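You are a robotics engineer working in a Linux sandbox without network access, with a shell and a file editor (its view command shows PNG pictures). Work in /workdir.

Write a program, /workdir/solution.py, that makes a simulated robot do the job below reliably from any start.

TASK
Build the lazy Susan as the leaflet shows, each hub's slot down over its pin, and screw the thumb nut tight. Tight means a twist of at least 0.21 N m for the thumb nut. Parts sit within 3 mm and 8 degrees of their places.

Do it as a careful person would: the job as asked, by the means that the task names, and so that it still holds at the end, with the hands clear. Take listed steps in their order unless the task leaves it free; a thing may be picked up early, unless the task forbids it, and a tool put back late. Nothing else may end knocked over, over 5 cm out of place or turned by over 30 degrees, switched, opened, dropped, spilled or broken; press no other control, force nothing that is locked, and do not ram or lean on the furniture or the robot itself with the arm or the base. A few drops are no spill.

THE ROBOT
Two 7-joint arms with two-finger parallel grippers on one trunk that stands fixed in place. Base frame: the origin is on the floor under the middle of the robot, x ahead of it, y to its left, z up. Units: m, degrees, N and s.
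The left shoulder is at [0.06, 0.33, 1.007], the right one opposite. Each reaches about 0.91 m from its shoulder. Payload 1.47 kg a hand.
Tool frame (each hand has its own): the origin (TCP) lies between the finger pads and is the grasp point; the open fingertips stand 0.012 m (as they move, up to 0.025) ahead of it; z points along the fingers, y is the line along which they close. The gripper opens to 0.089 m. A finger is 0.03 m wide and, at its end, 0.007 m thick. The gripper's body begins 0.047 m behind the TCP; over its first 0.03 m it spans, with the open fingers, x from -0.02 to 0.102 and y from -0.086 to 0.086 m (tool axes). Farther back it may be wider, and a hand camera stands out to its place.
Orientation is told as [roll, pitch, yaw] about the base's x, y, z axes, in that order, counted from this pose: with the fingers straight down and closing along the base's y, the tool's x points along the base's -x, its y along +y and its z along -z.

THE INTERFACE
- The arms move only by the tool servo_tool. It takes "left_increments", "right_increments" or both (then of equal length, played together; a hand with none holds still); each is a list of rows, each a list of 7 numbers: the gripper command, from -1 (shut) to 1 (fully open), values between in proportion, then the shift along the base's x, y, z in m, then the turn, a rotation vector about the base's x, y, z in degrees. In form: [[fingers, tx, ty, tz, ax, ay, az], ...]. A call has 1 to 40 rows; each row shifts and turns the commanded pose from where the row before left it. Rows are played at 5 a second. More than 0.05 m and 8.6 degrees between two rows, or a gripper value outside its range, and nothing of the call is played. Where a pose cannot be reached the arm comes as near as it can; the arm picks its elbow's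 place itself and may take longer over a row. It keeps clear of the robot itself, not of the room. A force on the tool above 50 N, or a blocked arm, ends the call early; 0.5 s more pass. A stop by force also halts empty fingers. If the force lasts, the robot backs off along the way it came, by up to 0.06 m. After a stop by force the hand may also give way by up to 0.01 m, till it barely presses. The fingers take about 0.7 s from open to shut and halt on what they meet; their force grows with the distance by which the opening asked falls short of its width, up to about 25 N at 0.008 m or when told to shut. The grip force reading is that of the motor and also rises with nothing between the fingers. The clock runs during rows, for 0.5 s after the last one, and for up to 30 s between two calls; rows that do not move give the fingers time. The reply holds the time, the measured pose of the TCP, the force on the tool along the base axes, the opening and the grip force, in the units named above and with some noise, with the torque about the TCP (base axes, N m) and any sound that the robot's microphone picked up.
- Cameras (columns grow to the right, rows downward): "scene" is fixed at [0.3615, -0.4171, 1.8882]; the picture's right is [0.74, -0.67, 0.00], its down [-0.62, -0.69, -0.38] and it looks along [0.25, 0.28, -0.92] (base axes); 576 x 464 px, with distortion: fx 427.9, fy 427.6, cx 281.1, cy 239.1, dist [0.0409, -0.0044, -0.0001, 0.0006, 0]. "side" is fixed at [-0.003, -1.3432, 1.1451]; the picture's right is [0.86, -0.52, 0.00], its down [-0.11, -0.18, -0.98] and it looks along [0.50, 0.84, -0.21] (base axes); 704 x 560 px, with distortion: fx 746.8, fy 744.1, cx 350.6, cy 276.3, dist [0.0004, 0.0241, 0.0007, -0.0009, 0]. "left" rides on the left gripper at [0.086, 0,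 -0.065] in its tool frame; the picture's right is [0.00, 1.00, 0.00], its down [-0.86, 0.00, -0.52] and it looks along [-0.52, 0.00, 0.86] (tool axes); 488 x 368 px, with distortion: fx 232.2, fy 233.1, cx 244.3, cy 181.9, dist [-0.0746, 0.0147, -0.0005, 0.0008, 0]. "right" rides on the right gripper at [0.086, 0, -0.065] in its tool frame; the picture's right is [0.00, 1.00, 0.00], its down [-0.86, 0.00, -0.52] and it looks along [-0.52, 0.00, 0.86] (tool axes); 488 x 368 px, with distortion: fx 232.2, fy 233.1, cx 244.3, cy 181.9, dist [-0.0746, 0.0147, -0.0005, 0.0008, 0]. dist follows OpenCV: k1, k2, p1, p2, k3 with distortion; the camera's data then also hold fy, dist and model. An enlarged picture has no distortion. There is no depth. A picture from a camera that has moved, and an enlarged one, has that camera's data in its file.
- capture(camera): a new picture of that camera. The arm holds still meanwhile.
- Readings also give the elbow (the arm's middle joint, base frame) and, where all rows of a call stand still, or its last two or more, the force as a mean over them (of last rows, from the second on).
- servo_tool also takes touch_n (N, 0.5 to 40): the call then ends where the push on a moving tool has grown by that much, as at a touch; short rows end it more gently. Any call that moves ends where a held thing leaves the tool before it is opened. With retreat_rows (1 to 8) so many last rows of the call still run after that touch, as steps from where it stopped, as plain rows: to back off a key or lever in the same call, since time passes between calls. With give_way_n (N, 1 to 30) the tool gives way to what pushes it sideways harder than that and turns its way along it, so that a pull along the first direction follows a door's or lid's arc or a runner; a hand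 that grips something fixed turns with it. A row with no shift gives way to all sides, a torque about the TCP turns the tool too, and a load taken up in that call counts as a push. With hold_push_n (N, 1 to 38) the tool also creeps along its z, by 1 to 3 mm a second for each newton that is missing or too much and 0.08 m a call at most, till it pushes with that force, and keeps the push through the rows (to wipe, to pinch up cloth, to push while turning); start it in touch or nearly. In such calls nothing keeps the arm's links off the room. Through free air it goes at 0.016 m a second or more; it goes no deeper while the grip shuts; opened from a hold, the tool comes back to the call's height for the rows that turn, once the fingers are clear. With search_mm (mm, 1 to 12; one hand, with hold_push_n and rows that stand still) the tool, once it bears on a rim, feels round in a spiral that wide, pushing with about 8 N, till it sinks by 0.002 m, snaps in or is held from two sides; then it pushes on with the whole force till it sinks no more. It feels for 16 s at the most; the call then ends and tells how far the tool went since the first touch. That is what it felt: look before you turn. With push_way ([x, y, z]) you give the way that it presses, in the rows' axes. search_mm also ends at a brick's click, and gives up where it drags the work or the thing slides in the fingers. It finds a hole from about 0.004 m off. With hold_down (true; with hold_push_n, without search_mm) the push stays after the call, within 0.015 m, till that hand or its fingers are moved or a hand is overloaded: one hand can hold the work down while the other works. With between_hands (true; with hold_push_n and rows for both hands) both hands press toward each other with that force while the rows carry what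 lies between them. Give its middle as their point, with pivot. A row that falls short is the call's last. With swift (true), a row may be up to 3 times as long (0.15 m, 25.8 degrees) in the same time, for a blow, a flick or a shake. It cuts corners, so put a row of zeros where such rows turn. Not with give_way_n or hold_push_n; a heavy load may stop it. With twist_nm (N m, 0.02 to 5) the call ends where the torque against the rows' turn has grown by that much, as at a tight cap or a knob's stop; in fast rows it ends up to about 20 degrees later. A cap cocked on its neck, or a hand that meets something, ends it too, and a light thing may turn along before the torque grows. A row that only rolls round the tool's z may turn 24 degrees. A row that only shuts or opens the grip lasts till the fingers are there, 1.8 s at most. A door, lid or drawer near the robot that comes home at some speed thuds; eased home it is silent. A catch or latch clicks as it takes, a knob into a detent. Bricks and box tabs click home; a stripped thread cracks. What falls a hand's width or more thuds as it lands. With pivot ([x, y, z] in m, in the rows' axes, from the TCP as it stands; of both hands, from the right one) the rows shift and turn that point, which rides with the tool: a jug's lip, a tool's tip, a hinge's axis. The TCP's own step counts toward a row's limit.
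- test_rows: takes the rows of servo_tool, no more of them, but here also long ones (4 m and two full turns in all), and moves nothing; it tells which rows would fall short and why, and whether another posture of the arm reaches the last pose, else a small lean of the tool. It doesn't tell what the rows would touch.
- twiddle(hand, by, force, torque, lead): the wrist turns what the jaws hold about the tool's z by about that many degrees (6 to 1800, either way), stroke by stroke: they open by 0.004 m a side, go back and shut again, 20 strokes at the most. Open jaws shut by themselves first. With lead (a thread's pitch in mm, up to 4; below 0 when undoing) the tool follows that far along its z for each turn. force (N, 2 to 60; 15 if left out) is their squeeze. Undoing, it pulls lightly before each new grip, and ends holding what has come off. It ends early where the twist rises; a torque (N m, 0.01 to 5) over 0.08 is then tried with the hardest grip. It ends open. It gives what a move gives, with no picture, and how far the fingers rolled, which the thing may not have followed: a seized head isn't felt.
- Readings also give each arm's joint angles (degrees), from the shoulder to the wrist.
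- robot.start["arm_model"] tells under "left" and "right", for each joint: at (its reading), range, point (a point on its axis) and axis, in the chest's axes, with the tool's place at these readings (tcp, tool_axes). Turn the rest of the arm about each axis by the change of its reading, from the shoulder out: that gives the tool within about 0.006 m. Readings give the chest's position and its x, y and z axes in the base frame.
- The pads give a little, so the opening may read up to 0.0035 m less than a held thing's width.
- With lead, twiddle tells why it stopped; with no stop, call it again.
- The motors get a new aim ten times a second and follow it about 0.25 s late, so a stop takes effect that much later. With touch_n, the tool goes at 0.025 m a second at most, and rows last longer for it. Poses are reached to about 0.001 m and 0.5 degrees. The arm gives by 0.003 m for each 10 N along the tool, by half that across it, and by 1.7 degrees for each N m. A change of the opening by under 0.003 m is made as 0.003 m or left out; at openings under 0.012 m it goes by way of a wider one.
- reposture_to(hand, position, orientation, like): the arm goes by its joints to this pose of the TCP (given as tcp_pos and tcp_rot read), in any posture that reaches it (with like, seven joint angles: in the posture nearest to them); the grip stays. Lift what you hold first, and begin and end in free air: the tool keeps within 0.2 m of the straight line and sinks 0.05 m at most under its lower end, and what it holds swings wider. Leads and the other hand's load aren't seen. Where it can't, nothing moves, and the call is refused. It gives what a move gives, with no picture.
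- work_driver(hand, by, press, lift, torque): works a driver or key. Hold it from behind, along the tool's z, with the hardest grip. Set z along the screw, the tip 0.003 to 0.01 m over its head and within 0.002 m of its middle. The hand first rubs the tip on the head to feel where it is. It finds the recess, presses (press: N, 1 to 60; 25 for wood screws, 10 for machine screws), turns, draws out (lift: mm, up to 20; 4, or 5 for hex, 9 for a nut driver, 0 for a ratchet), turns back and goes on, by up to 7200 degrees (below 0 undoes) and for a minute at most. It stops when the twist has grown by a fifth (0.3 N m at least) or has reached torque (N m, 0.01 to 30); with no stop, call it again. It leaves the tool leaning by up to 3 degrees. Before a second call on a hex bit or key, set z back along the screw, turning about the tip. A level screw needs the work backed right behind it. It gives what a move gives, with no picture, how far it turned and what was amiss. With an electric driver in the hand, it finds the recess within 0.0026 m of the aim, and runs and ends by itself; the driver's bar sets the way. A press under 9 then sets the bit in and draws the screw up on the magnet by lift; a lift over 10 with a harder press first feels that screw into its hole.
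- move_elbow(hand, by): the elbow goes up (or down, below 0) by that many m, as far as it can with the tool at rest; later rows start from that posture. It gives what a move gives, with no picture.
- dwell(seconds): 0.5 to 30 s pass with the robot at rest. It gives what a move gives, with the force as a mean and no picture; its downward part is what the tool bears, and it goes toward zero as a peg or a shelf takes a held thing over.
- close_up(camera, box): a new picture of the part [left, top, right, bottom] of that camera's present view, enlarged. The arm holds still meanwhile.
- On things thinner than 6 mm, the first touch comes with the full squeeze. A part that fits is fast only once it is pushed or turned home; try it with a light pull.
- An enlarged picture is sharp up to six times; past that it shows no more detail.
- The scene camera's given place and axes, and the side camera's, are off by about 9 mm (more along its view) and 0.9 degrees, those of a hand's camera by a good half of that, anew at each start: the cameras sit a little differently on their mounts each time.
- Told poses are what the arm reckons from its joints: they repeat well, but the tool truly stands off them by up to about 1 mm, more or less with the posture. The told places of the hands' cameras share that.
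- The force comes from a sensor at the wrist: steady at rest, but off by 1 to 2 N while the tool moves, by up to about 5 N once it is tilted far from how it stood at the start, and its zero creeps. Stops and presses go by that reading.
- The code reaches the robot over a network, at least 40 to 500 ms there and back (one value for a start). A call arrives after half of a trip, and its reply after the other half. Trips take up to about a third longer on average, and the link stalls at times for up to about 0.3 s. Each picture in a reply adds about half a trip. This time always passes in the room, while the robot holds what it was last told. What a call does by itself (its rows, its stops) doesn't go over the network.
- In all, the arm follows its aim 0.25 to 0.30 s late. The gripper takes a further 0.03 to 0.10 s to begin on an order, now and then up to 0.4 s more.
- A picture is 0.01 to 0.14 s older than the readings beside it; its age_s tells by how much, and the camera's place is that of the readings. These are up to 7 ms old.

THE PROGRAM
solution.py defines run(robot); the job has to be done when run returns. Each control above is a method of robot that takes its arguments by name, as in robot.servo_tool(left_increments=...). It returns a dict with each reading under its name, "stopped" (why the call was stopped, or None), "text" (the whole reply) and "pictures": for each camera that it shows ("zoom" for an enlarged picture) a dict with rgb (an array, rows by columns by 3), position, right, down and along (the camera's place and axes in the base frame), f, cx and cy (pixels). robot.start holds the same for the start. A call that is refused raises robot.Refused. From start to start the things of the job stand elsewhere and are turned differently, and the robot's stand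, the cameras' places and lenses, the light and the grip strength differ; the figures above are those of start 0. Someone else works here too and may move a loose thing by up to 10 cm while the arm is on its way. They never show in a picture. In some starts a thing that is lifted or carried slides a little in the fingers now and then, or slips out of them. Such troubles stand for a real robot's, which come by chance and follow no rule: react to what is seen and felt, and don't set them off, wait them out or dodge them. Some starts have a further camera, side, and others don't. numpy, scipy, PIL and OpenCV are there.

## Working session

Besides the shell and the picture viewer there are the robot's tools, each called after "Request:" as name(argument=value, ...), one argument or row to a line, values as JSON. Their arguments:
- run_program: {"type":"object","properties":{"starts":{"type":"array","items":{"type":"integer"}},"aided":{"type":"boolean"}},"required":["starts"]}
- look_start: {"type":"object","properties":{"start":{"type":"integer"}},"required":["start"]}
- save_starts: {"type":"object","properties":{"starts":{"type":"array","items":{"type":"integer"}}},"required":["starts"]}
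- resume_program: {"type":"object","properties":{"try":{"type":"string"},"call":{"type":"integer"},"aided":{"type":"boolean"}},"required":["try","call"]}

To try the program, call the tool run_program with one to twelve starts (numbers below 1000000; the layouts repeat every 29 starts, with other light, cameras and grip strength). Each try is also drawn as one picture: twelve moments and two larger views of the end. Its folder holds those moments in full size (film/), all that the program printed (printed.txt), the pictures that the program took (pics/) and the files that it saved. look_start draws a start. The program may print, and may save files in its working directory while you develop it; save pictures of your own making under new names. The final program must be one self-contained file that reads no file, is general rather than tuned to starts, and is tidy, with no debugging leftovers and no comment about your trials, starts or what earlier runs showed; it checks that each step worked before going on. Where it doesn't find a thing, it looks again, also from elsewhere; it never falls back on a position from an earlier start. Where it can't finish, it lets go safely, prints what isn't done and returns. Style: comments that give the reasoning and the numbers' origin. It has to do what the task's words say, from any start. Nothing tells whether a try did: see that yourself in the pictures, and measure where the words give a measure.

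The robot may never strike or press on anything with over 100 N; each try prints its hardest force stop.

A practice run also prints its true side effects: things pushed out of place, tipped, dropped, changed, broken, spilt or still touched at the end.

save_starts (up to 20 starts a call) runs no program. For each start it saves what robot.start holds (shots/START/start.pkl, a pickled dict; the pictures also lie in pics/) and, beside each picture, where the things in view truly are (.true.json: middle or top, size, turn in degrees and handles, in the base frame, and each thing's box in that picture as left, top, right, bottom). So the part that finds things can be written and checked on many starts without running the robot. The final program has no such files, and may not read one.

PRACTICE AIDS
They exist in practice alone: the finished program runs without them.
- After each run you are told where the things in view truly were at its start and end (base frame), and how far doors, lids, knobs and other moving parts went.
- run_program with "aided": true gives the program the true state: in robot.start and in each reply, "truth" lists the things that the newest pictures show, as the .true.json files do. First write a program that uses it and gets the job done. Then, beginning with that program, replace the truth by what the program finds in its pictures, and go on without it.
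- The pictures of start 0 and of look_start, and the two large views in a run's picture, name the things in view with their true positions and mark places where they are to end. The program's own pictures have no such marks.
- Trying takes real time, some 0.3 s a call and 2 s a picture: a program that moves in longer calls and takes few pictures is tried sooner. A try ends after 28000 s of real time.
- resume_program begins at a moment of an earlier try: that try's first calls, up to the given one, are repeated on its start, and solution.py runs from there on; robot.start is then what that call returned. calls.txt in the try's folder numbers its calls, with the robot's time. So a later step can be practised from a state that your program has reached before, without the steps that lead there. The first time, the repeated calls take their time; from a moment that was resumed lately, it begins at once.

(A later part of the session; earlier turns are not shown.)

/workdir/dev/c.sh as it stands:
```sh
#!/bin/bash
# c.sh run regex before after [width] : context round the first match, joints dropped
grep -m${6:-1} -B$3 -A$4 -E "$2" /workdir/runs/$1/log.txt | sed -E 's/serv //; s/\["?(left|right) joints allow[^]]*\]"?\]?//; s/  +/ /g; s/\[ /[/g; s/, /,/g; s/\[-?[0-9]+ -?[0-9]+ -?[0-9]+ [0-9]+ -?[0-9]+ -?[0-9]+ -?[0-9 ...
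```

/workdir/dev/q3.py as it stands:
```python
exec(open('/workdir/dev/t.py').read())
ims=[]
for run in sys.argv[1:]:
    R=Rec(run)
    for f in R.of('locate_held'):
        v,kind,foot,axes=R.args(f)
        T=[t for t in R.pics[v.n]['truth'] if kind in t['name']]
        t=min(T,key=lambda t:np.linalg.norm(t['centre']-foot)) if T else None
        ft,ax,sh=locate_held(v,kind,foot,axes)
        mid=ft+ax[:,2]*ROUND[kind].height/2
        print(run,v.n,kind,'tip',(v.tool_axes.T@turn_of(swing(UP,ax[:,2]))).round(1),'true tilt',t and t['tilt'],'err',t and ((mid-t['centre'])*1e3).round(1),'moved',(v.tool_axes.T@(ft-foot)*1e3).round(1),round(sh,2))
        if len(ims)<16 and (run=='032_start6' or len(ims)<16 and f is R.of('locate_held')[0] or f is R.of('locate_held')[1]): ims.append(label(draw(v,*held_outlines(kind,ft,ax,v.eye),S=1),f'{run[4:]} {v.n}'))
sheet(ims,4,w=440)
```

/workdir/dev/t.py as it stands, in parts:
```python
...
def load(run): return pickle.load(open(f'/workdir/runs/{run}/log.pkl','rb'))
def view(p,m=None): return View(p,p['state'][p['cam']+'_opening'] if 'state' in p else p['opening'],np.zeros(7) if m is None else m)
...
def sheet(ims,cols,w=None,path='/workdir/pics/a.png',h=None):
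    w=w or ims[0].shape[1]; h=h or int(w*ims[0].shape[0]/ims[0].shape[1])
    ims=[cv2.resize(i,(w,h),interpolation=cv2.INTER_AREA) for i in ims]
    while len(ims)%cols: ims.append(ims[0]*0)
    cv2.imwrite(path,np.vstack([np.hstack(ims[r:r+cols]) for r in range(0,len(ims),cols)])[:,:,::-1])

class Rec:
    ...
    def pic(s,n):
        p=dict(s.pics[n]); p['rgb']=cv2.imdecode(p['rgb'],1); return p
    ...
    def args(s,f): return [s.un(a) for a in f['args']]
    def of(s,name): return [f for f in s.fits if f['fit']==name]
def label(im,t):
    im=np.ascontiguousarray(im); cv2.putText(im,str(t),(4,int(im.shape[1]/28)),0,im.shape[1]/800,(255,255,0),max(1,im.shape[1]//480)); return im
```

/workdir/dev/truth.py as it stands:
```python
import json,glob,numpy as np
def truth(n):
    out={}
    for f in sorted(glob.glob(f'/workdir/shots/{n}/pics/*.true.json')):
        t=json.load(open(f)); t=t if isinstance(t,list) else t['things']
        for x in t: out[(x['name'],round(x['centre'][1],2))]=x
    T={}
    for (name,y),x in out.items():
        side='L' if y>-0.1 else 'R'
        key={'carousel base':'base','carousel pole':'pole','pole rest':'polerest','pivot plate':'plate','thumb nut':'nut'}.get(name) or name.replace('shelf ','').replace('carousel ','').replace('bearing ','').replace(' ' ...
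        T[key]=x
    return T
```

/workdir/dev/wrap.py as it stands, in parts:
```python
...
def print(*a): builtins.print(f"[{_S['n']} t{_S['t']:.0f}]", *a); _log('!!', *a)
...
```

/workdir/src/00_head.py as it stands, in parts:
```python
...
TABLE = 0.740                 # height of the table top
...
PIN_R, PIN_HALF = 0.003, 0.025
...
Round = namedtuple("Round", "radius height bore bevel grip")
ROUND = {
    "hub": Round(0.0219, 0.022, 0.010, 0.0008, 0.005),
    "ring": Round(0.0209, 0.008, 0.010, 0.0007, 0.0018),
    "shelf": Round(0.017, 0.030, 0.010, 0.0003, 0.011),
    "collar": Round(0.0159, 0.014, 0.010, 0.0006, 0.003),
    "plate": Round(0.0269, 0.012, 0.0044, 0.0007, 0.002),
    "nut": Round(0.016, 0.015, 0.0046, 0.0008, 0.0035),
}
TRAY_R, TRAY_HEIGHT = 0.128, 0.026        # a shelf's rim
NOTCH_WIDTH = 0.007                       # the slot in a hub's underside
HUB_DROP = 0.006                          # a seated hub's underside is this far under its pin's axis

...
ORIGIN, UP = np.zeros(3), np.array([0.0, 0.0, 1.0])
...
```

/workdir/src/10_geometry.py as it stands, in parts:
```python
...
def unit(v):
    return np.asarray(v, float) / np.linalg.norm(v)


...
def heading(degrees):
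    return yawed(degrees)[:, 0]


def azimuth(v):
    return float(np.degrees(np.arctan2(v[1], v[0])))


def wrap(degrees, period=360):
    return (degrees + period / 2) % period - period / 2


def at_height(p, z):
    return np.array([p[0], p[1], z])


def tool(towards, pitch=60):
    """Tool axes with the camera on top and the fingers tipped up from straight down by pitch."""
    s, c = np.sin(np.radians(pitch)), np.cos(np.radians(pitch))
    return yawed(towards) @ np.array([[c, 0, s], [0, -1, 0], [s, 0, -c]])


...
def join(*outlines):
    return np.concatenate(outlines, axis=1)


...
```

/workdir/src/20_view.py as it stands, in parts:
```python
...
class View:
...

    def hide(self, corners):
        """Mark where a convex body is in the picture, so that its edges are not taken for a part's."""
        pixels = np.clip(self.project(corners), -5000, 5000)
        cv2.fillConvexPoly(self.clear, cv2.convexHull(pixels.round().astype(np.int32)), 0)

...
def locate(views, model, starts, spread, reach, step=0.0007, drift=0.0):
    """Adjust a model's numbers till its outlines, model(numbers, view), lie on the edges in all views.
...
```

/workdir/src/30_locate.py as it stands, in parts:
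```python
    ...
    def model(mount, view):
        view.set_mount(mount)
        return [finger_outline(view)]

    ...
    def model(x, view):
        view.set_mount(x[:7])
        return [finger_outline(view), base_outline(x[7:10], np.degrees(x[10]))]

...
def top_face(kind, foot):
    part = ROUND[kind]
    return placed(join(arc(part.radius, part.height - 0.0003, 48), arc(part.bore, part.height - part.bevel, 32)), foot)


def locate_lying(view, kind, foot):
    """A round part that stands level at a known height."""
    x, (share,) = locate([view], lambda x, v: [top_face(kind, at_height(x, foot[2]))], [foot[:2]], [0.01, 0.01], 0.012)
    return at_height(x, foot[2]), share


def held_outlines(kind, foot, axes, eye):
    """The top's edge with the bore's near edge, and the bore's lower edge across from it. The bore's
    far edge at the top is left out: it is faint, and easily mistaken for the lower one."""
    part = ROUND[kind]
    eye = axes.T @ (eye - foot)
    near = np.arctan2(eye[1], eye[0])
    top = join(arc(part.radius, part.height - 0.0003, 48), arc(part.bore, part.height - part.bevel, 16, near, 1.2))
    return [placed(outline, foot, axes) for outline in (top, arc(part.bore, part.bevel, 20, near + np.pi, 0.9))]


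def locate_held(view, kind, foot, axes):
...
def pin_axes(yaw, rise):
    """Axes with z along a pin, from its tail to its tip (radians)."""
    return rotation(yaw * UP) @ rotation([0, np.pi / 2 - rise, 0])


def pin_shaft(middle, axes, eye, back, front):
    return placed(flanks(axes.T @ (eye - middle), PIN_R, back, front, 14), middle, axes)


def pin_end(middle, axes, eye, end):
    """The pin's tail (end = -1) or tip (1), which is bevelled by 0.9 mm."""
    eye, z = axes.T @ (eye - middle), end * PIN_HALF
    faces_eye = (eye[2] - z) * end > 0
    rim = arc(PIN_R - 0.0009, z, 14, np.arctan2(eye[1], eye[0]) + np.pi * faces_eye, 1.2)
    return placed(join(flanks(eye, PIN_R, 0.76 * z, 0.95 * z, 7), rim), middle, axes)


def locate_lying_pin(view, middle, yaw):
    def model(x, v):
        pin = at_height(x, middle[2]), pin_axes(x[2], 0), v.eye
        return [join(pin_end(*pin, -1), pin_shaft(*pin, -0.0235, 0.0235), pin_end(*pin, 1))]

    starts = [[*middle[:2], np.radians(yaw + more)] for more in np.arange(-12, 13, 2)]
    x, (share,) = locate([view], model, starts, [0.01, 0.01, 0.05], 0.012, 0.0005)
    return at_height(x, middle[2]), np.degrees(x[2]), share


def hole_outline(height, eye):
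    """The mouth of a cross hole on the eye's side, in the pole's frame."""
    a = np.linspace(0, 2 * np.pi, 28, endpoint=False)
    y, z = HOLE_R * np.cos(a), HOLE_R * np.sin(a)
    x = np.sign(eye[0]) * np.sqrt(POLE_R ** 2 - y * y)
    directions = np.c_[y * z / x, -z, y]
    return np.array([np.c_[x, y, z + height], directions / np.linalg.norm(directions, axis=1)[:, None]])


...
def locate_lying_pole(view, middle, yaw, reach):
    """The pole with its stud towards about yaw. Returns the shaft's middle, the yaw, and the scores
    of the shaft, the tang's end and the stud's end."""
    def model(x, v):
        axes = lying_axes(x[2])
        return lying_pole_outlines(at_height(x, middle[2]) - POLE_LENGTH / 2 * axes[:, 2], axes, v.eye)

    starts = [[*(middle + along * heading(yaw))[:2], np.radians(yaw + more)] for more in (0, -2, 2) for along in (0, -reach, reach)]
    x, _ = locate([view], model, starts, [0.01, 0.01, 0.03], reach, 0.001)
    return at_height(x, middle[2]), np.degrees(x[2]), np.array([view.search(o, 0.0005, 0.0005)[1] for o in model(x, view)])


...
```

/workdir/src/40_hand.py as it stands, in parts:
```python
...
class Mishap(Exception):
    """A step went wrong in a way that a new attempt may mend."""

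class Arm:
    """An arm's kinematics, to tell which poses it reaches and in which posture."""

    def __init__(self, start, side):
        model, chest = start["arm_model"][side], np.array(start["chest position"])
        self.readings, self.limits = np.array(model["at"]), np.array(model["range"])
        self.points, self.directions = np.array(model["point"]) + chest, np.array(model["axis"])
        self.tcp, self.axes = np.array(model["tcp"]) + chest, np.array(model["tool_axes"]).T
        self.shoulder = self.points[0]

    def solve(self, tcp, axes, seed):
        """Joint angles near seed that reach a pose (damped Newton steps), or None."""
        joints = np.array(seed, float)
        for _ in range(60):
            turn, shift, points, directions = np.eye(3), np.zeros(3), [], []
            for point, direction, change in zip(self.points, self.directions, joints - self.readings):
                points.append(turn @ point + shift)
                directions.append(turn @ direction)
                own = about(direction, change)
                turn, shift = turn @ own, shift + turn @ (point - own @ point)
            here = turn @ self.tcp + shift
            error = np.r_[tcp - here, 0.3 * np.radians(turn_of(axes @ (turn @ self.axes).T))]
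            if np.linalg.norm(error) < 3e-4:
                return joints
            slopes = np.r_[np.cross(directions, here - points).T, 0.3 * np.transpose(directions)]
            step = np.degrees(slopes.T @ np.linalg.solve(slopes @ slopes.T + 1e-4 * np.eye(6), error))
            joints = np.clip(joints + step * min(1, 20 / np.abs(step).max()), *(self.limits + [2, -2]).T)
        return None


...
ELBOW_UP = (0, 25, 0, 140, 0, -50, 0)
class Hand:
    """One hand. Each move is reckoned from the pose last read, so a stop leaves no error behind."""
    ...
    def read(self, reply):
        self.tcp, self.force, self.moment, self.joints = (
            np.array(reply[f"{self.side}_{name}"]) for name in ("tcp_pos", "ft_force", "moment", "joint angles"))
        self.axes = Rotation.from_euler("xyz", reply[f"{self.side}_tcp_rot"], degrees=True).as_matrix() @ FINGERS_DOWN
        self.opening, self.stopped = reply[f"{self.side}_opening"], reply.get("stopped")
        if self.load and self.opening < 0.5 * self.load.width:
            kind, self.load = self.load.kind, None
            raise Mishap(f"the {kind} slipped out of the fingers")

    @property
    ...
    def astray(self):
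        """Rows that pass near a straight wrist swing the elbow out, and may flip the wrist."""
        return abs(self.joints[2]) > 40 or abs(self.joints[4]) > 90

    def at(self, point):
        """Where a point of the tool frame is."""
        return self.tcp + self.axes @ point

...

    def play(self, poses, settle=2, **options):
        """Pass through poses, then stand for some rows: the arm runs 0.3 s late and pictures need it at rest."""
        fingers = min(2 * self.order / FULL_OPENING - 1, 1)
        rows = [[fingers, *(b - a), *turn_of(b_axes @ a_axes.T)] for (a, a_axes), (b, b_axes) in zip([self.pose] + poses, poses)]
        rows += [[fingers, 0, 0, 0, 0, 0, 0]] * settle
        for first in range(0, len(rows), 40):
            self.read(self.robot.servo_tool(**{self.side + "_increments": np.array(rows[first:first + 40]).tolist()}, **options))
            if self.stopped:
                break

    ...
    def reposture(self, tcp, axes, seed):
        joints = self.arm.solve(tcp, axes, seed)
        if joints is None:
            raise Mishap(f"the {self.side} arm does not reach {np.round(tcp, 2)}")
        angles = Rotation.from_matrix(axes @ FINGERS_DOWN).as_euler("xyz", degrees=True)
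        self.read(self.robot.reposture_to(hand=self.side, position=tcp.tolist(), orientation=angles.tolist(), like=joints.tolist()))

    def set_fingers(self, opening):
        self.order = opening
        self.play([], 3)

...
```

```bash
cd /workdir; cat > dev/q6.py <<'EOF'
from t import *
R=Rec('033_start11')
ims=[label(cv2.resize(R.pic(n)['rgb'],None,fx=1.5,fy=1.5,interpolation=cv2.INTER_CUBIC),n) for n in (179,181,191,193)]
for t in R.pics[181]['truth']+R.pics[191]['truth']:
    if 'pin' in t['name']: print({k:v for k,v in t.items() if k!='box'})
sheet(ims,2)
EOF
cd dev; python3 q6.py; cat ../shots/0/pics/*scene.true.json | head -c 1500
```

```text
{'name': 'shelf pin', 'centre': [0.802, -0.084, 0.801], 'size': [0.006, 0.006, 0.05], 'yaw': -86.0, 'tilt': 90, 'foot_top_z': [0.798, 0.805]}
{'name': 'shelf pin', 'centre': [0.666, -0.284, 0.757], 'size': [0.006, 0.006, 0.05], 'yaw': -109.0, 'tilt': 90, 'foot_top_z': [0.753, 0.76]}
{'name': 'pin rest', 'centre': [0.666, -0.284, 0.748], 'size': [0.028, 0.044, 0.017], 'yaw': -109.0, 'tilt': 0, 'foot_top_z': [0.74, 0.757]}
{'name': 'shelf pin', 'centre': [0.802, -0.084, 0.801], 'size': [0.006, 0.006, 0.05], 'yaw': -86.0, 'tilt': 90, 'foot_top_z': [0.798, 0.805]}
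{'name': 'shelf pin', 'centre': [0.662, -0.296, 0.751], 'size': [0.006, 0.006, 0.05], 'yaw': -132.0, 'tilt': 69, 'foot_top_z': [0.738, 0.764]}
{'name': 'pin rest', 'centre': [0.666, -0.284, 0.748], 'size': [0.028, 0.044, 0.017], 'yaw': -110.0, 'tilt': 0, 'foot_top_z': [0.74, 0.757]}
{"time_s": 0.0, "things": [{"name": "carousel base", "centre": [0.764, -0.101, 0.761], "size": [0.22, 0.22, 0.042], "yaw": -102.0, "tilt": 0, "foot_top_z": [0.74, 0.782], "box": [268, 189, 372, 285]}, {"name": "carousel pole", "centre": [0.545, -0.105, 0.759], "size": [0.019, 0.019, 0.271], "yaw": -2.0, "tilt": 90, "foot_top_z": [0.749, 0.77], "box": [231, 246, 294, 321]}, {"name": "shelf pin", "centre": [0.67, 0.067, 0.757], "size": [0.006, 0.006, 0.05], "yaw": -88.0, "tilt": 90, "foot_top_z": [0.753, 0.76], "box": [251, 209, 264, 220]}, {"name": "shelf hub", "centre": [0.568, 0.12, 0.751], "size": [0.044, 0.044, 0.022], "yaw": -99.0, "tilt": 0, "foot_top_z": [0.74, 0.762], "box": [211, 215, 227, 232]}, {"name": "bearing ring", "centre": [0.584, 0.191, 0.744], "size": [0.042, 0.042, 0.008], "yaw": -106.0, "tilt": 0, "foot_top_z": [0.74, 0.748], "box": [202, 199, 217, 212]}, {"name": "carousel shelf", "centre": [0.755, 0.225, 0.755], "size": [0.256, 0.256, 0.03], "yaw": -90.0, "tilt": 0, "foot_top_z": [0.74, 0.77], "box": [204, 128, 287, 202]}, {"name": "shelf collar", "centre": [0.556, 0.267, 0.747], "size": [0.032, 0.032, 0.014], "yaw": -101.0, "tilt": 0, "foot_top_z": [0.74, 0.754], "box": [181, 188, 193, 199]}, {"name": "shelf pin", "centre": [0.689, -0.271, 0.757], "size": [0.006, 0.006, 0.05], "yaw": -87.0, "tilt": 90, "foot_top_z": [0.753, 0.76], "box": [335, 286, 349, 299]}, {"name": "shelf hub", "centre": [0.592, -0.319, 0.751], "size": [0.044, 0.044, 0.022], "yaw": 
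```

View /workdir/pics/a.png

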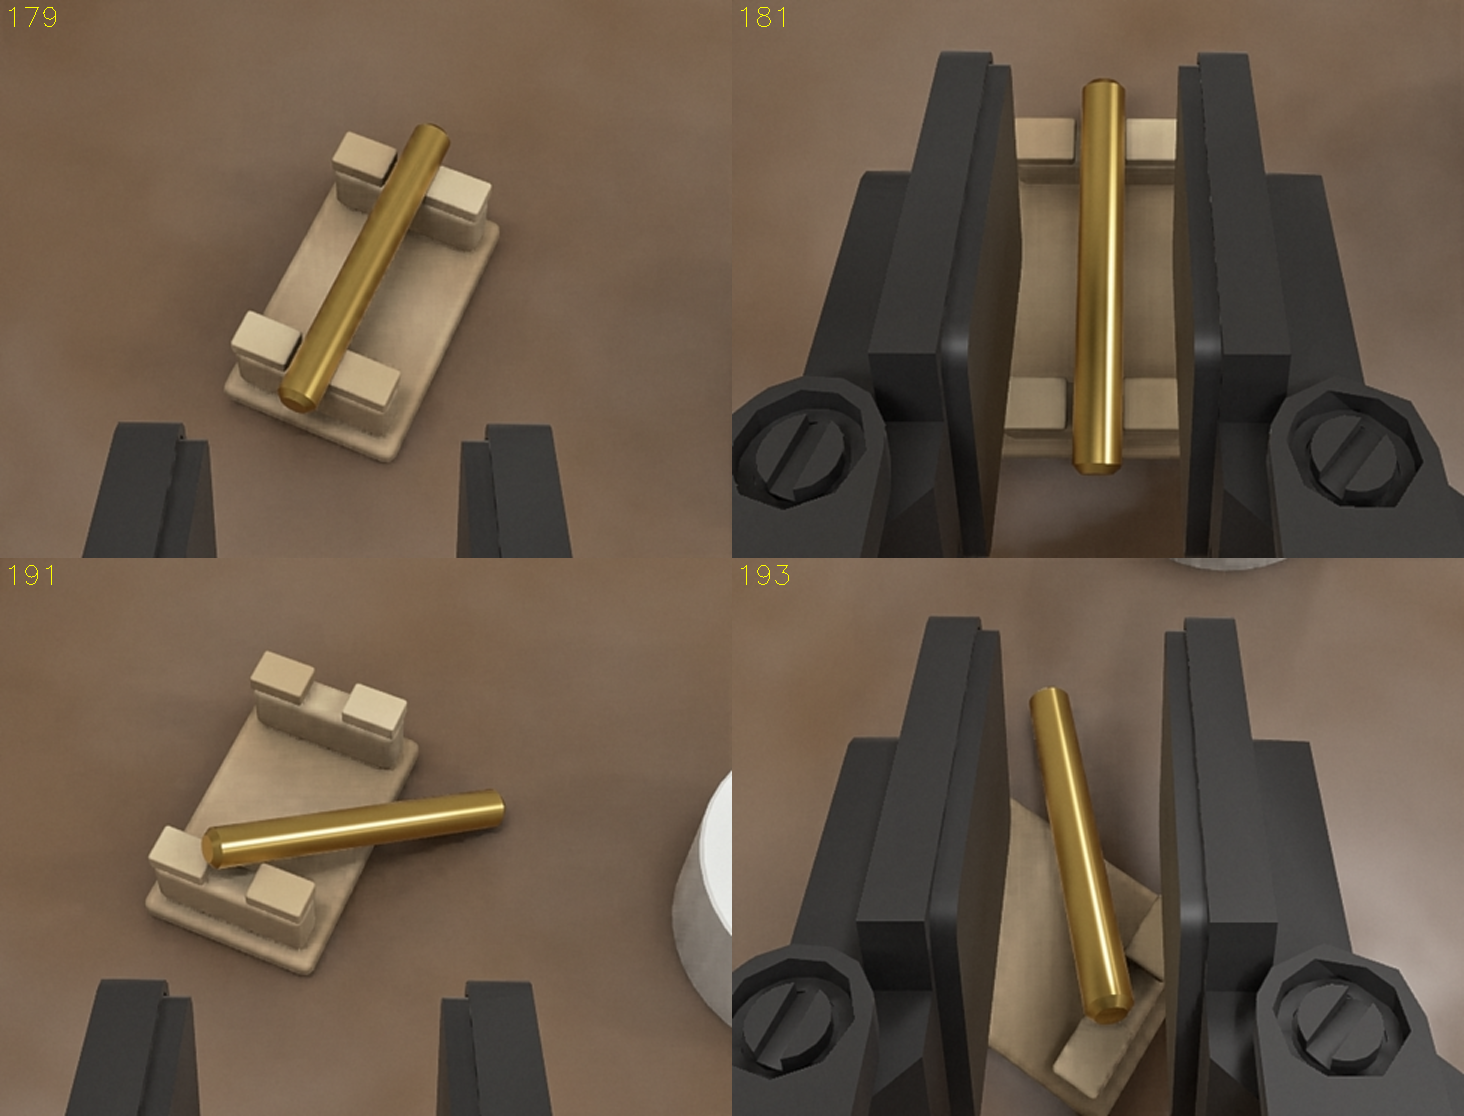

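```bash
cd /workdir; for f in $(grep -l "slipped" runs/*/log.txt); do r=$(basename $(dirname $f)); echo "#### $r"; dev/c.sh $r "slipped" 9 0 130; done 2>/dev/null | head -60; python3 dev/q3.py 033_start10 033_start12 2>/dev/null | head -40
```

```text
#### 032_start13
242 t440 l 3 [0.5514 0.1701 0.7661] az-18 F [0.5,-1.1,0.0] M 0.13 o 0.0405  
243 t442 l 6 [0.551 0.1703 0.8111] az-18 F [0.7,-1.0,0.0] M 0.11 o 0.0405  
244 t445 l 11 [0.6674 -0.0402 1.0678] az-32 F [0.7,-0.8,-0.1] M 0.06 o 0.0405  
245 zoom l ring[0.677,-0.046,1.045]y-137t0 base[0.736,-0.083,0.761]y-94t0
 ~ locate_held V245 ring -> ([0.6773 -0.0461 1.0418] R[-0.6 -1.2 -13.6] 0.988)
246 zoom l ring[0.677,-0.046,1.046]y-137t0 base[0.736,-0.083,0.761]y-94t0
 ~ locate_pole_top V246 -> ([0.7234 -0.09 1.007 ] 0.253)
!! fit the lower ring: the pole's top is not where it was seen
247 t448 l 12 [0.5512 0.1697 0.7955] az-18 F [0.7,-1.0,-0.1] M 0.1 o 0.0  ['stop 12 (left hand): the held thing left the tool; the
!! fit the lower ring: the ring slipped out of the fingers
#### 033_start11
 ~ locate_lying_pin V179 -> ([0.6663 -0.2838 0.7565] -19.319 0.869)
180 t337 r 5 [0.6507 -0.2787 0.7973] az-20 F [0.6,-0.4,-0.2] M 0.01 o 0.0173  
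181 zoom r pin[0.666,-0.284,0.757]y-109t90 hub[0.655,-0.366,0.751]y-87t0
 ~ locate_lying_pin V181 -> ([0.6662 -0.2842 0.7565] -19.443 0.929)
182 t338 r 3 [0.6497 -0.2781 0.789 ] az-19 F [0.8,-0.3,-0.5] M -0.01 o 0.0173  
183 t340 r 8 [0.6511 -0.2781 0.7769] az-19 F [0.6,-0.2,-0.2] M 0.0 o 0.0173  touch 
184 t342 r 3 [0.6511 -0.2781 0.7769] az-19 F [0.9,-0.2,-0.3] M -0.02 o 0.0061  
185 t343 r 4 [0.6509 -0.2784 0.791 ] az-19 F [0.6,0.0,-0.4] M -0.03 o 0.0061  
186 t345 r 4 [0.6502 -0.2784 0.8615] az-19 F [0.8,-0.1,-0.3] M -0.02 o 0.0  ['stop 4 (right hand): the held thing left the tool; t
!! fit the upper pin: the pin slipped out of the fingers
#### 033_start13
 ~ map 303 plate(0.665,0.407;0.95)
304 t549 l 5 [0.6549 0.4056 0.7962] az7 F [-0.2,-1.0,0.1] M 0.12 o 0.07  
305 zoom l plate[0.665,0.407,0.746]y-103t0 pin[0.736,-0.083,0.801]y-96t90
 ~ locate_lying V305 plate -> ([0.6652 0.4067 0.74 ] 1.000)
306 t550 l 3 [0.655 0.4057 0.7826] az8 F [0.1,-0.8,0.1] M 0.11 o 0.07  
307 t552 l 7 [0.6548 0.4045 0.7653] az8 F [-0.2,-0.8,0.3] M 0.1 o 0.07  touch 
308 t554 l 3 [0.655 0.4049 0.7655] az8 F [-0.1,-0.9,0.3] M 0.12 o 0.0532  
309 t556 l 6 [0.6549 0.405 0.8105] az8 F [-0.1,-1.0,-0.2] M 0.12 o 0.0532  
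310 t558 l 15 [0.643 0.2756 0.8903] az-5 F [0.1,-1.3,0.0] M 0.16 o 0.0  ['stop 5 (left hand): the held thing left the tool; the co
!! fit the pivot plate: the plate slipped out of the fingers
033_start10 101 hub tip [0.2 0.  0.4] true tilt 0 err [ 1.7 -0.6 -0.5] moved [ 0.1 -0.2  0.6] 0.86
033_start10 121 ring tip [-0.2  0.2 -0.3] true tilt 0 err [ 0.7 -0.4  2.4] moved [ 1.4  0.3 -1.3] 0.98
033_start10 142 shelf tip [-0.2 -0.3 -0.3] true tilt 0 err [ 1.1 -0.4  1.5] moved [ 1.1  0.3 -1.2] 0.96
033_start10 161 collar tip [-0.1  0.1 -0.3] true tilt 0 err [0.5 0.2 2.2] moved [ 2.   0.5 -1.1] 0.98
033_start10 228 hub tip [-0.1  0.6 -0.2] true tilt 1 err [-0.1  0.7 -0.6] moved [-0.2 -0.6  0.6] 0.9
033_start10 245 ring tip [-0.2 -0.4 -0.3] true tilt 1 err [-0.2  0.1  0.4] moved [ 1.3 -4.5 -0.1] 1.0
033_start10 255 ring tip [-0.3 -0.1 -0.6] true tilt 1 err [-0.4  1.1  0.7] moved [-0.7  4.   0.1] 1.0
033_start10 277 shelf tip [0.  0.4 0.1] true tilt 1 err [0.  1.  0.8] moved [ 0.4 -0.5 -0.9] 0.83
033_start10 300 collar tip [0.1 0.4 0.3] true tilt 1 err [-0.   1.   0.9] moved [0.3 0.5 0. ] 0.92
033_start10 323 plate tip [-0.1  8.  -0.2] true tilt 4 err [0.1 1.  3.8] moved [-4.7  1.   1.6] 0.61
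033_start12 107 hub tip [ 0.  -0.1  0.1] true tilt 0 err [1.6 0.1 0.4] moved [-0.   0.   0.1] 0.82
033_start12 126 ring tip [0.1 0.1 0.2] true tilt 0 err [0.6 0.7 2.2] moved [ 1.1  0.4 -1.1] 1.0
033_start12 150 shelf tip [-0.2  0.2 -0.3] true tilt 1 err [0.5 0.4 2.4] moved [-4.2  0.5  2.9] 0.96
```

```bash
cd /workdir; cat > dev/q7.py <<'EOF'
from t import *
st=pickle.load(open('/workdir/shots/0/start.pkl','rb'))
class Rb: start=st
h=Hand(Rb,'right'); print(h.arm.limits.tolist())
for z in (0.765,0.86,0.96):
  for pitch in (0,15,30,45,60):
    row=[]
    for r in (0.48,0.55,0.62,0.7,0.76,0.82,0.88):
        p=at_height(h.arm.shoulder+r*heading(0),z)
        j=h.arm.solve(p,tool(0,pitch),(0,30,0,100,0,50-pitch*1.5,0))
        row.append('   --   ' if j is None else f'{j[3]:3.0f},{j[5]:4.0f}')
    print(z,pitch,' | '.join(row))
EOF
cd dev; python3 q7.py; grep -h -A8 "== fit the .* hub" ../runs/033*/log.txt >/dev/null; python3 - <<'EOF'
import glob,re
for f in sorted(glob.glob('/workdir/runs/033*/log.txt')):
    t=open(f).read().split('== ')
    print(f.split('/')[-2],[ (s.count('touch')) for s in t if re.match('fit the (lower|upper|pivot) (hub|ring|shelf|collar|plate)',s)], [s.count('locate_pin_at_hole') for s in t if re.match('fit the \w+ pin',s)], [s.count('locate_pin_in_hole') for s in t if re.match('fit the \w+ pin',s)],open(f).read().count('locate_tang'))
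EOF
```

```text
[[-175.0, 175.0], [-116.0, 118.0], [-175.0, 175.0], [-3.0, 181.0], [-175.0, 175.0], [-95.0, 178.0], [-175.0, 175.0]]
0.765 0 126,  32 | 109,  39 |  89,  48 |  55,  63 |    --    |    --    |    --   
0.765 15 140,   8 | 124,  14 | 107,  22 |  83,  33 |  55,  45 |    --    |    --   
0.765 30 149, -19 | 135, -12 | 119,  -4 |  98,   6 |  78,  15 |  48,  30 |    --   
0.765 45 153, -48 | 140, -39 | 125, -30 | 106, -19 |  89, -10 |  66,   1 |    --   
0.765 60 150, -76 | 138, -65 | 125, -54 | 107, -43 |  90, -33 |  69, -22 |    --   
0.86 0 124,  46 | 107,  51 |  86,  59 |  49,  74 |    --    |    --    |    --   
0.86 15 138,  24 | 123,  28 | 106,  33 |  81,  43 |  53,  55 |    --    |    --   
0.86 30 150,  -1 | 136,   2 | 120,   8 |  99,  16 |  80,  24 |  50,  38 |    --   
0.86 45 158, -30 | 144, -25 | 129, -18 | 110, -10 |  93,  -2 |  71,   8 |    --   
0.86 60 159, -61 | 146, -52 | 132, -44 | 114, -35 |  98, -27 |  78, -17 |  47,  -2
0.96 0 115,  62 |  98,  66 |  77,  73 |    --    |    --    |    --    |    --   
0.96 15 131,  41 | 116,  43 |  99,  47 |  73,  56 |  34,  72 |    --    |    --   
0.96 30 145,  19 | 131,  19 | 116,  23 |  95,  29 |  74,  37 |  37,  52 |    --   
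0.96 45 156,  -7 | 142,  -7 | 128,  -3 | 108,   3 |  91,   9 |  70,  18 |    --   
0.96 60 163, -37 | 149, -34 | 134, -30 | 116, -23 | 100, -16 |  81,  -8 |  52,   5
033_start0 [3, 3, 3, 3, 3, 3, 3, 3, 2] [2, 2] [2, 2] 1
033_start10 [4, 3, 3, 3, 3, 4, 3, 3, 5] [2, 2] [2, 2] 1
033_start11 [4, 3, 3, 3] [2, 0] [2, 0] 1
033_start12 [4, 3, 6] [2] [2] 2
033_start13 [4, 3, 3, 3, 3, 3, 3, 3, 3] [2, 2] [2, 2] 1
033_start14 [3, 3, 3, 3, 3, 3, 3, 3, 2] [2, 2] [2, 2] 1
033_start3 [4, 3, 3, 3, 3, 3, 3, 3, 2] [2, 2] [2, 2] 1
033_start5 [4, 3, 3, 3, 3, 3, 12] [2, 2] [2, 2] 1
033_start7 [] [] [] 2
033_start9 [4, 3, 3, 3, 3, 3, 3, 3, 2] [2, 2] [2, 2] 1<stdin>:4: SyntaxWarning: invalid escape sequence '\w'
<stdin>:4: SyntaxWarning: invalid escape sequence '\w'
```

```bash
cd /workdir; cp -r src /tmp/src_033; python3 - <<'EOF'
import re
def sub(path, old, new):
    s=open(path).read(); assert s.count(old)==1, (path, old[:50], s.count(old)); open(path,'w').write(s.replace(old,new))
def between(path, a, b, new):
    s=open(path).read(); i=s.index(a); j=s.index(b,i) if b else len(s); open(path,'w').write(s[:i]+new+s[j:])

H='src/00_head.py'
sub(H,'"nut": Round(0.016,','"nut": Round(0.0158,')
sub(H,"TRAY_R, TRAY_HEIGHT = 0.128, 0.026        # a shelf's rim\n","TRAY_R, TRAY_HEIGHT = 0.128, 0.026        # a shelf's rim\nTRAY_FLOOR = 0.004                        # the thickness of its floor\n")
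sub(H,"- 0.030\n\n\n\ndef","- 0.030\n\n\ndef")

G='src/10_geometry.py'
sub(G,'''def tool(towards''','''def apart(a, b):
    """The distance between two places on the map."""
    return np.hypot(a[0] - b[0], a[1] - b[1])


def tool(towards''')

V='src/20_view.py'
sub(V,'''    def hide(self, corners):''','''    def behind(self, point, z):
        """The place at the height z that is seen where point is."""
        return self.eye + (point - self.eye) * (z - self.eye[2]) / (point[2] - self.eye[2])

    def hide(self, corners):''')

L='src/30_locate.py'
between(L,'def locate_lying(view','def held_outlines','''def locate_lying(view, kind, foot):
    """A round part that stands level. It stands at foot's height unless another one fits clearly better,
    as when it has come down on something's edge."""
    def fit(z):
        top = view.behind(foot + ROUND[kind].height * UP, z + ROUND[kind].height)
        x, (share,) = locate([view], lambda x, v: [top_face(kind, at_height(x, z))], [top[:2]], [0.01, 0.01], 0.012)
        return at_height(x, z), share

    best = fit(foot[2])
    if best[1] < 0.8:
        other = max((fit(z) for z in foot[2] + np.arange(-0.012, 0.015, 0.003) if z > TABLE - 0.001), key=lambda f: f[1])
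        best = other if other[1] > best[1] + 0.15 else best
    return best


''')
between(L,'def locate_lying_pin','def hole_outline','''def lying_pin_outline(x, view):
    pin = x[:3], pin_axes(*x[3:]), view.eye
    return [join(pin_end(*pin, -1), pin_shaft(*pin, -0.0235, 0.0235), pin_end(*pin, 1))]


def locate_lying_pin(views, middle, yaw):
    """A pin that may lie at any height and lean on something, from two sides or more. The first picture
    tells the lines of sight to its ends, and the others how far along them the ends are.
    Returns its middle and axes, and the least share."""
    starts = [[*middle, np.radians(yaw + more), 0] for more in np.arange(-12, 13, 2)]
    x, _ = locate(views[:1], lying_pin_outline, starts, [0.01, 0.01, 0.01, 0.05, 0.001], 0.012, 0.0005)
    starts = []
    for lean in np.arange(-0.012, 0.013, 0.002):
        tail, tip = (views[0].behind(x[:3] + end * PIN_HALF * pin_axes(x[3], 0)[:, 2], x[2] + end * lean) for end in (-1, 1))
        starts.append([*(tail + tip) / 2, np.radians(azimuth(tip - tail)), np.arcsin(unit(tip - tail)[2])])
    x, shares = locate(views, lying_pin_outline, starts, [0.01, 0.01, 0.01, 0.05, 0.1], 0.01, 0.0005, drift=0.0002)
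    # A slope is seen only to 3 degrees.
    return x[:3], pin_axes(x[3], x[4] * (abs(np.degrees(x[4])) > 3)), shares.min()


def relocate_pin(view, middle, axes):
    """The same from one picture, with the pin's height and slope known."""
    start = [*middle, np.radians(azimuth(axes[:, 2])), np.arcsin(axes[2, 2])]
    x, (share,) = locate([view], lying_pin_outline, [start], [0.01, 0.01, 0.0003, 0.05, 0.001], 0.006, 0.0005)
    return x[:3], pin_axes(*x[3:]), share


''')
sub(L,'''    starts = [[*(middle + along * heading(yaw))[:2], np.radians(yaw + more)] for more in (0, -2, 2) for along in (0, -reach, reach)]
    x, _ = locate([view], model, starts, [0.01, 0.01, 0.03], reach, 0.001)
''','''    # The long shaft is found first. The ends, which are easily mistaken, are then only slid along it.
    starts = [[*middle[:2], np.radians(yaw + more)] for more in (0, -1, 1, -2, 2, -3, 3)]
    x, _ = locate([view], lambda x, v: model(x, v)[:1], starts, [0.01, 0.01, 0.03], reach, 0.001)
    starts = [x + along * heading(np.degrees(x[2])) for along in np.arange(-3 * reach, 3 * reach, 0.001)]
    x, _ = locate([view], model, starts, [0.003, 0.003, 0.005], 0.001, 0.001)
''')

A='src/40_hand.py'
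sub(A,'''class Arm:''','''class Slipped(Mishap):
    def __init__(self, kind, place):
        super().__init__(f"the {kind} slipped out of the fingers")
        self.place = place


class Arm:''')
sub(A,'''            kind, self.load = self.load.kind, None
            raise Mishap(f"the {kind} slipped out of the fingers")
''','''            load, self.load = self.load, None
            raise Slipped(load.kind, self.at(load.place))
''')
sub(A,'''        """Rows that pass near a straight wrist swing the elbow out, and may flip the wrist."""
        return abs(self.joints[2]) > 40 or abs(self.joints[4]) > 90
''','''        """Far from ELBOW_UP. Rows that pass near a straight wrist swing the elbow out, and may flip the wrist."""
        return abs(self.joints[2]) > 40 or abs(self.joints[4]) > 90 or self.joints[5] > 20
''')
sub(A,'''    def play(self''','''    def reaches(self, tcp, axes, seed=ELBOW_UP):
        """With the elbow bent by 50 degrees, there are some 2 cm to spare."""
        joints = self.arm.solve(tcp, axes, seed)
        return joints is not None and joints[3] > 50

    def play(self''')
sub(A,'''        self.read(self.robot.reposture_to(hand=self.side, position=tcp.tolist(), orientation=angles.tolist(), like=joints.tolist()))
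''','''        try:
            self.read(self.robot.reposture_to(hand=self.side, position=tcp.tolist(), orientation=angles.tolist(), like=joints.tolist()))
        except self.robot.Refused as refusal:
            raise Mishap(refusal) from refusal
''')
EOF
cat > dev/q4b.py <<'EOF'
from t import *
import os
for run in sorted(os.listdir('/workdir/runs')):
    if not run.startswith(('032','033')): continue
    R=Rec(run); row=[]
    for f in R.of('locate_lying_pole'):
        v,middle,yaw,reach=R.args(f)
        T=[t for t in R.pics[v.n]['truth'] if t['name']=='carousel pole']
        t0=time.time(); m,y,s=locate_lying_pole(v,middle,yaw,reach)
        print(run,v.n,'dyaw %.1f'%wrap(y-90-T[0]['yaw'],180),((m-T[0]['centre'])*1e3)[:2].round(1),s.round(2),'old',f['out'][2].round(2),round(y),'%.1fs'%(time.time()-t0))
EOF
cd dev; python3 q4b.py | cut -c1-120
```

```text
032_start11 36 dyaw -0.4 [-0.2 -0.9] [0.92 0.4  0.28] old [1.   0.54 0.79] 97 0.3s
032_start11 36 dyaw -0.3 [-0.1 -1.6] [0.92 0.55 0.56] old [0.98 0.93 0.92] 277 0.3s
032_start11 40 dyaw -0.3 [-0.3 -0.9] [0.91 0.33 0.29] old [0.98 0.51 0.71] 97 0.3s
032_start11 40 dyaw -0.3 [-0.2 -1.8] [0.95 0.55 0.63] old [0.59 0.79 0.84] 277 0.3s
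032_start11 44 dyaw -0.4 [-0.2 -0.7] [0.94 0.37 0.29] old [0.98 0.5  0.72] 97 0.3s
032_start11 44 dyaw -0.3 [-0.1 -1.3] [0.94 0.56 0.6 ] old [1.   0.84 0.88] 277 0.3s
032_start11 48 dyaw -0.3 [-0. -1.] [0.93 0.39 0.28] old [1.   0.48 0.79] 97 0.3s
032_start11 48 dyaw -0.3 [ 0.1 -1.7] [0.94 0.49 0.64] old [1.   0.92 0.94] 277 0.3s
032_start11 52 dyaw -0.3 [-0.1 -1. ] [0.93 0.35 0.31] old [0.98 0.43 0.62] 97 0.3s
032_start11 52 dyaw -0.3 [ 0.  -1.8] [0.92 0.59 0.58] old [0.98 0.88 0.94] 277 0.3s
032_start11 56 dyaw -0.3 [-0.2 -0.7] [0.92 0.36 0.28] old [0.98 0.78 0.58] 97 0.3s
032_start11 56 dyaw -0.3 [-0.1 -1.5] [0.94 0.59 0.57] old [0.98 0.89 0.96] 277 0.3s
032_start13 31 dyaw 0.2 [ 0.3 -0.5] [0.91 0.47 0.24] old [0.98 0.71 0.59] 95 0.2s
032_start13 31 dyaw 0.3 [ 0.4 -1.1] [0.92 0.56 0.52] old [0.57 0.76 0.76] 275 0.2s
032_start13 35 dyaw 0.4 [ 0.6 -0.6] [0.88 0.69 0.11] old [0.95 0.91 0.16] 275 0.2s
032_start6 29 dyaw 0.5 [-1.2 21. ] [0.88 0.52 0.13] old [0.98 0.82 0.37] 92 0.2s
032_start6 29 dyaw 0.2 [-0.3 -1.2] [0.89 0.54 0.56] old [1.   0.89 0.9 ] 272 0.2s
032_start6 33 dyaw 0.2 [-0.7 -0.1] [0.83 0.67 0.16] old [0.88 0.92 0.12] 272 0.2s
032_start8 29 dyaw 0.1 [ 0.4 -0.4] [0.9  0.46 0.26] old [1.   0.67 0.76] 93 0.2s
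032_start8 29 dyaw 0.4 [ 0.5 -1. ] [0.91 0.52 0.59] old [0.98 0.84 0.82] 273 0.2s
032_start8 33 dyaw 0.3 [ 1.2 -1.9] [0.79 0.52 0.19] old [0.83 0.92 0.2 ] 273 0.2s
033_start0 29 dyaw -0.0 [-0.3 21.6] [0.89 0.49 0.09] old [0.88 0.47 0.09] 88 0.2s
033_start0 29 dyaw -0.3 [-1.4 -0.4] [0.88 0.55 0.54] old [0.91 0.55 0.53] 268 0.2s
033_start0 33 dyaw -0.3 [-0.8 -2.1] [0.88 0.7  0.18] old [0.88 0.69 0.18] 268 0.2s
033_start10 29 dyaw -0.3 [-0.1 -0.4] [0.92 0.41 0.26] old [0.92 0.41 0.26] 95 0.2s
033_start10 29 dyaw -0.3 [-0. -1.] [0.92 0.62 0.52] old [0.93 0.62 0.5 ] 275 0.2s
033_start10 33 dyaw 0.2 [0.7 1. ] [0.81 0.67 0.29] old [0.78 0.69 0.3 ] 275 0.2s
033_start11 28 dyaw -0.5 [-0.5 -0.8] [0.91 0.41 0.3 ] old [0.91 0.41 0.3 ] 96 0.2s
033_start11 28 dyaw -0.4 [-0.4 -1.5] [0.92 0.64 0.51] old [0.92 0.64 0.49] 277 0.2s
033_start11 32 dyaw -0.5 [ 0.1 -3.6] [0.8 0.7 0.2] old [0.73 0.67 0.15] 277 0.1s
033_start12 28 dyaw -0.6 [-0.5 -1.7] [0.92 0.41 0.24] old [0.81 0.48 0.08] 88 0.2s
033_start12 28 dyaw -0.4 [-0.4 -2.3] [0.91 0.51 0.6 ] old [0.91 0.51 0.6 ] 269 0.2s
033_start12 32 dyaw -0.4 [-0.6 -2.9] [0.91 0.65 0.19] old [0.91 0.65 0.19] 269 0.2s
033_start13 29 dyaw 0.2 [ 0.5 -0.4] [0.88 0.4  0.28] old [0.88 0.39 0.29] 95 0.2s
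033_start13 29 dyaw 0.4 [ 0.8 -1.2] [0.91 0.59 0.59] old [0.91 0.59 0.61] 275 0.2s
033_start13 33 dyaw 0.3 [ 1.  -1.6] [0.85 0.6  0.1 ] old [0.85 0.6  0.1 ] 275 0.1s
033_start14 29 dyaw -0.2 [-1.2 -1. ] [0.86 0.35 0.28] old [0.86 0.36 0.31] 91 0.1s
033_start14 29 dyaw -0.0 [-1.  -1.6] [0.87 0.52 0.62] old [0.87 0.52 0.64] 271 0.1s
033_start14 33 dyaw -0.1 [-0.1 -3.8] [0.81 0.52 0.1 ] old [0.81 0.52 0.1 ] 271 0.1s
033_start3 28 dyaw -0.1 [-0.7 -1.5] [0.9  0.44 0.24] old [0.84 0.54 0.08] 84 0.1s
033_start3 28 dyaw -0.0 [-0.8 -2.1] [0.89 0.53 0.51] old [0.89 0.54 0.53] 264 0.1s
033_start3 32 dyaw 0.2 [-1.  -1.8] [0.86 0.66 0.17] old [0.84 0.66 0.17] 264 0.1s
033_start5 28 dyaw -0.0 [-1.3 -0.2] [0.89 0.48 0.2 ] old [0.89 0.48 0.23] 81 0.1s
033_start5 28 dyaw 0.1 [-1.2 -0.5] [0.92 0.52 0.52] old [0.7  0.53 0.58] 261 0.1s
033_start5 32 dyaw 0.0 [-0.6 -0.4] [0.83 0.66 0.13] old [0.72 0.66 0.1 ] 261 0.1s
033_start7 29 dyaw -0.3 [ 1.  -0.5] [0.92 0.38 0.27] old [0.92 0.38 0.27] 95 0.1s
033_start7 29 dyaw -0.1 [ 1.2 -1.2] [0.92 0.61 0.59] old [0.92 0.6  0.59] 275 0.1s
033_start7 33 dyaw 0.1 [ 1.  -0.3] [0.85 0.69 0.15] old [0.86 0.69 0.15] 275 0.1s
033_start7 59 dyaw -0.5 [ 0.4 -0.4] [0.9  0.42 0.28] old [0.9  0.42 0.29] 95 0.1s
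033_start7 59 dyaw -0.4 [ 0.4 -0.8] [0.93 0.44 0.47] old [0.67 0.35 0.47] 275 0.1s
033_start7 61 dyaw -0.5 [ 0.4 -0.4] [0.92 0.41 0.24] old [0.92 0.41 0.25] 95 0.2s
033_start7 61 dyaw -0.4 [ 0.4 -0.8] [0.94 0.46 0.54] old [0.67 0.38 0.47] 275 0.1s
033_start7 65 dyaw -0.2 [ 0.9 -1.2] [0.8  0.51 0.09] old [0.83 0.57 0.1 ] 275 0.1s
033_start7 90 dyaw -0.7 [ 0.6 -0.7] [0.89 0.44 0.25] old [0.89 0.43 0.25] 95 0.2s
033_start7 90 dyaw -0.5 [ 0.7 -1.1] [0.92 0.39 0.48] old [0.63 0.33 0.49] 276 0.1s
033_start7 92 dyaw -0.7 [ 0.6 -0.7] [0.89 0.43 0.25] old [0.89 0.43 0.23] 95 0.1s
033_start7 92 dyaw -0.4 [ 0.8 -1.1] [0.91 0.38 0.53] old [0.62 0.33 0.49] 276 0.2s
033_start7 94 dyaw -0.7 [ 0.6 -0.7] [0.89 0.43 0.25] old [0.89 0.41 0.24] 95 0.1s
033_start7 94 dyaw -0.4 [ 0.8 -1.1] [0.91 0.38 0.52] old [0.63 0.35 0.47] 276 0.1s
033_start9 28 dyaw 0.4 [-1.1  0.5] [0.92 0.41 0.24] old [0.89 0.41 0.25] 86 0.2s
033_start9 28 dyaw 0.5 [-1.1 -0. ] [0.88 0.45 0.62] old [0.88 0.45 0.62] 266 0.2s
033_start9 32 dyaw 0.5 [-1.3 -0.5] [0.86 0.62 0.11] old [0.86 0.62 0.11] 267 0.1s
```

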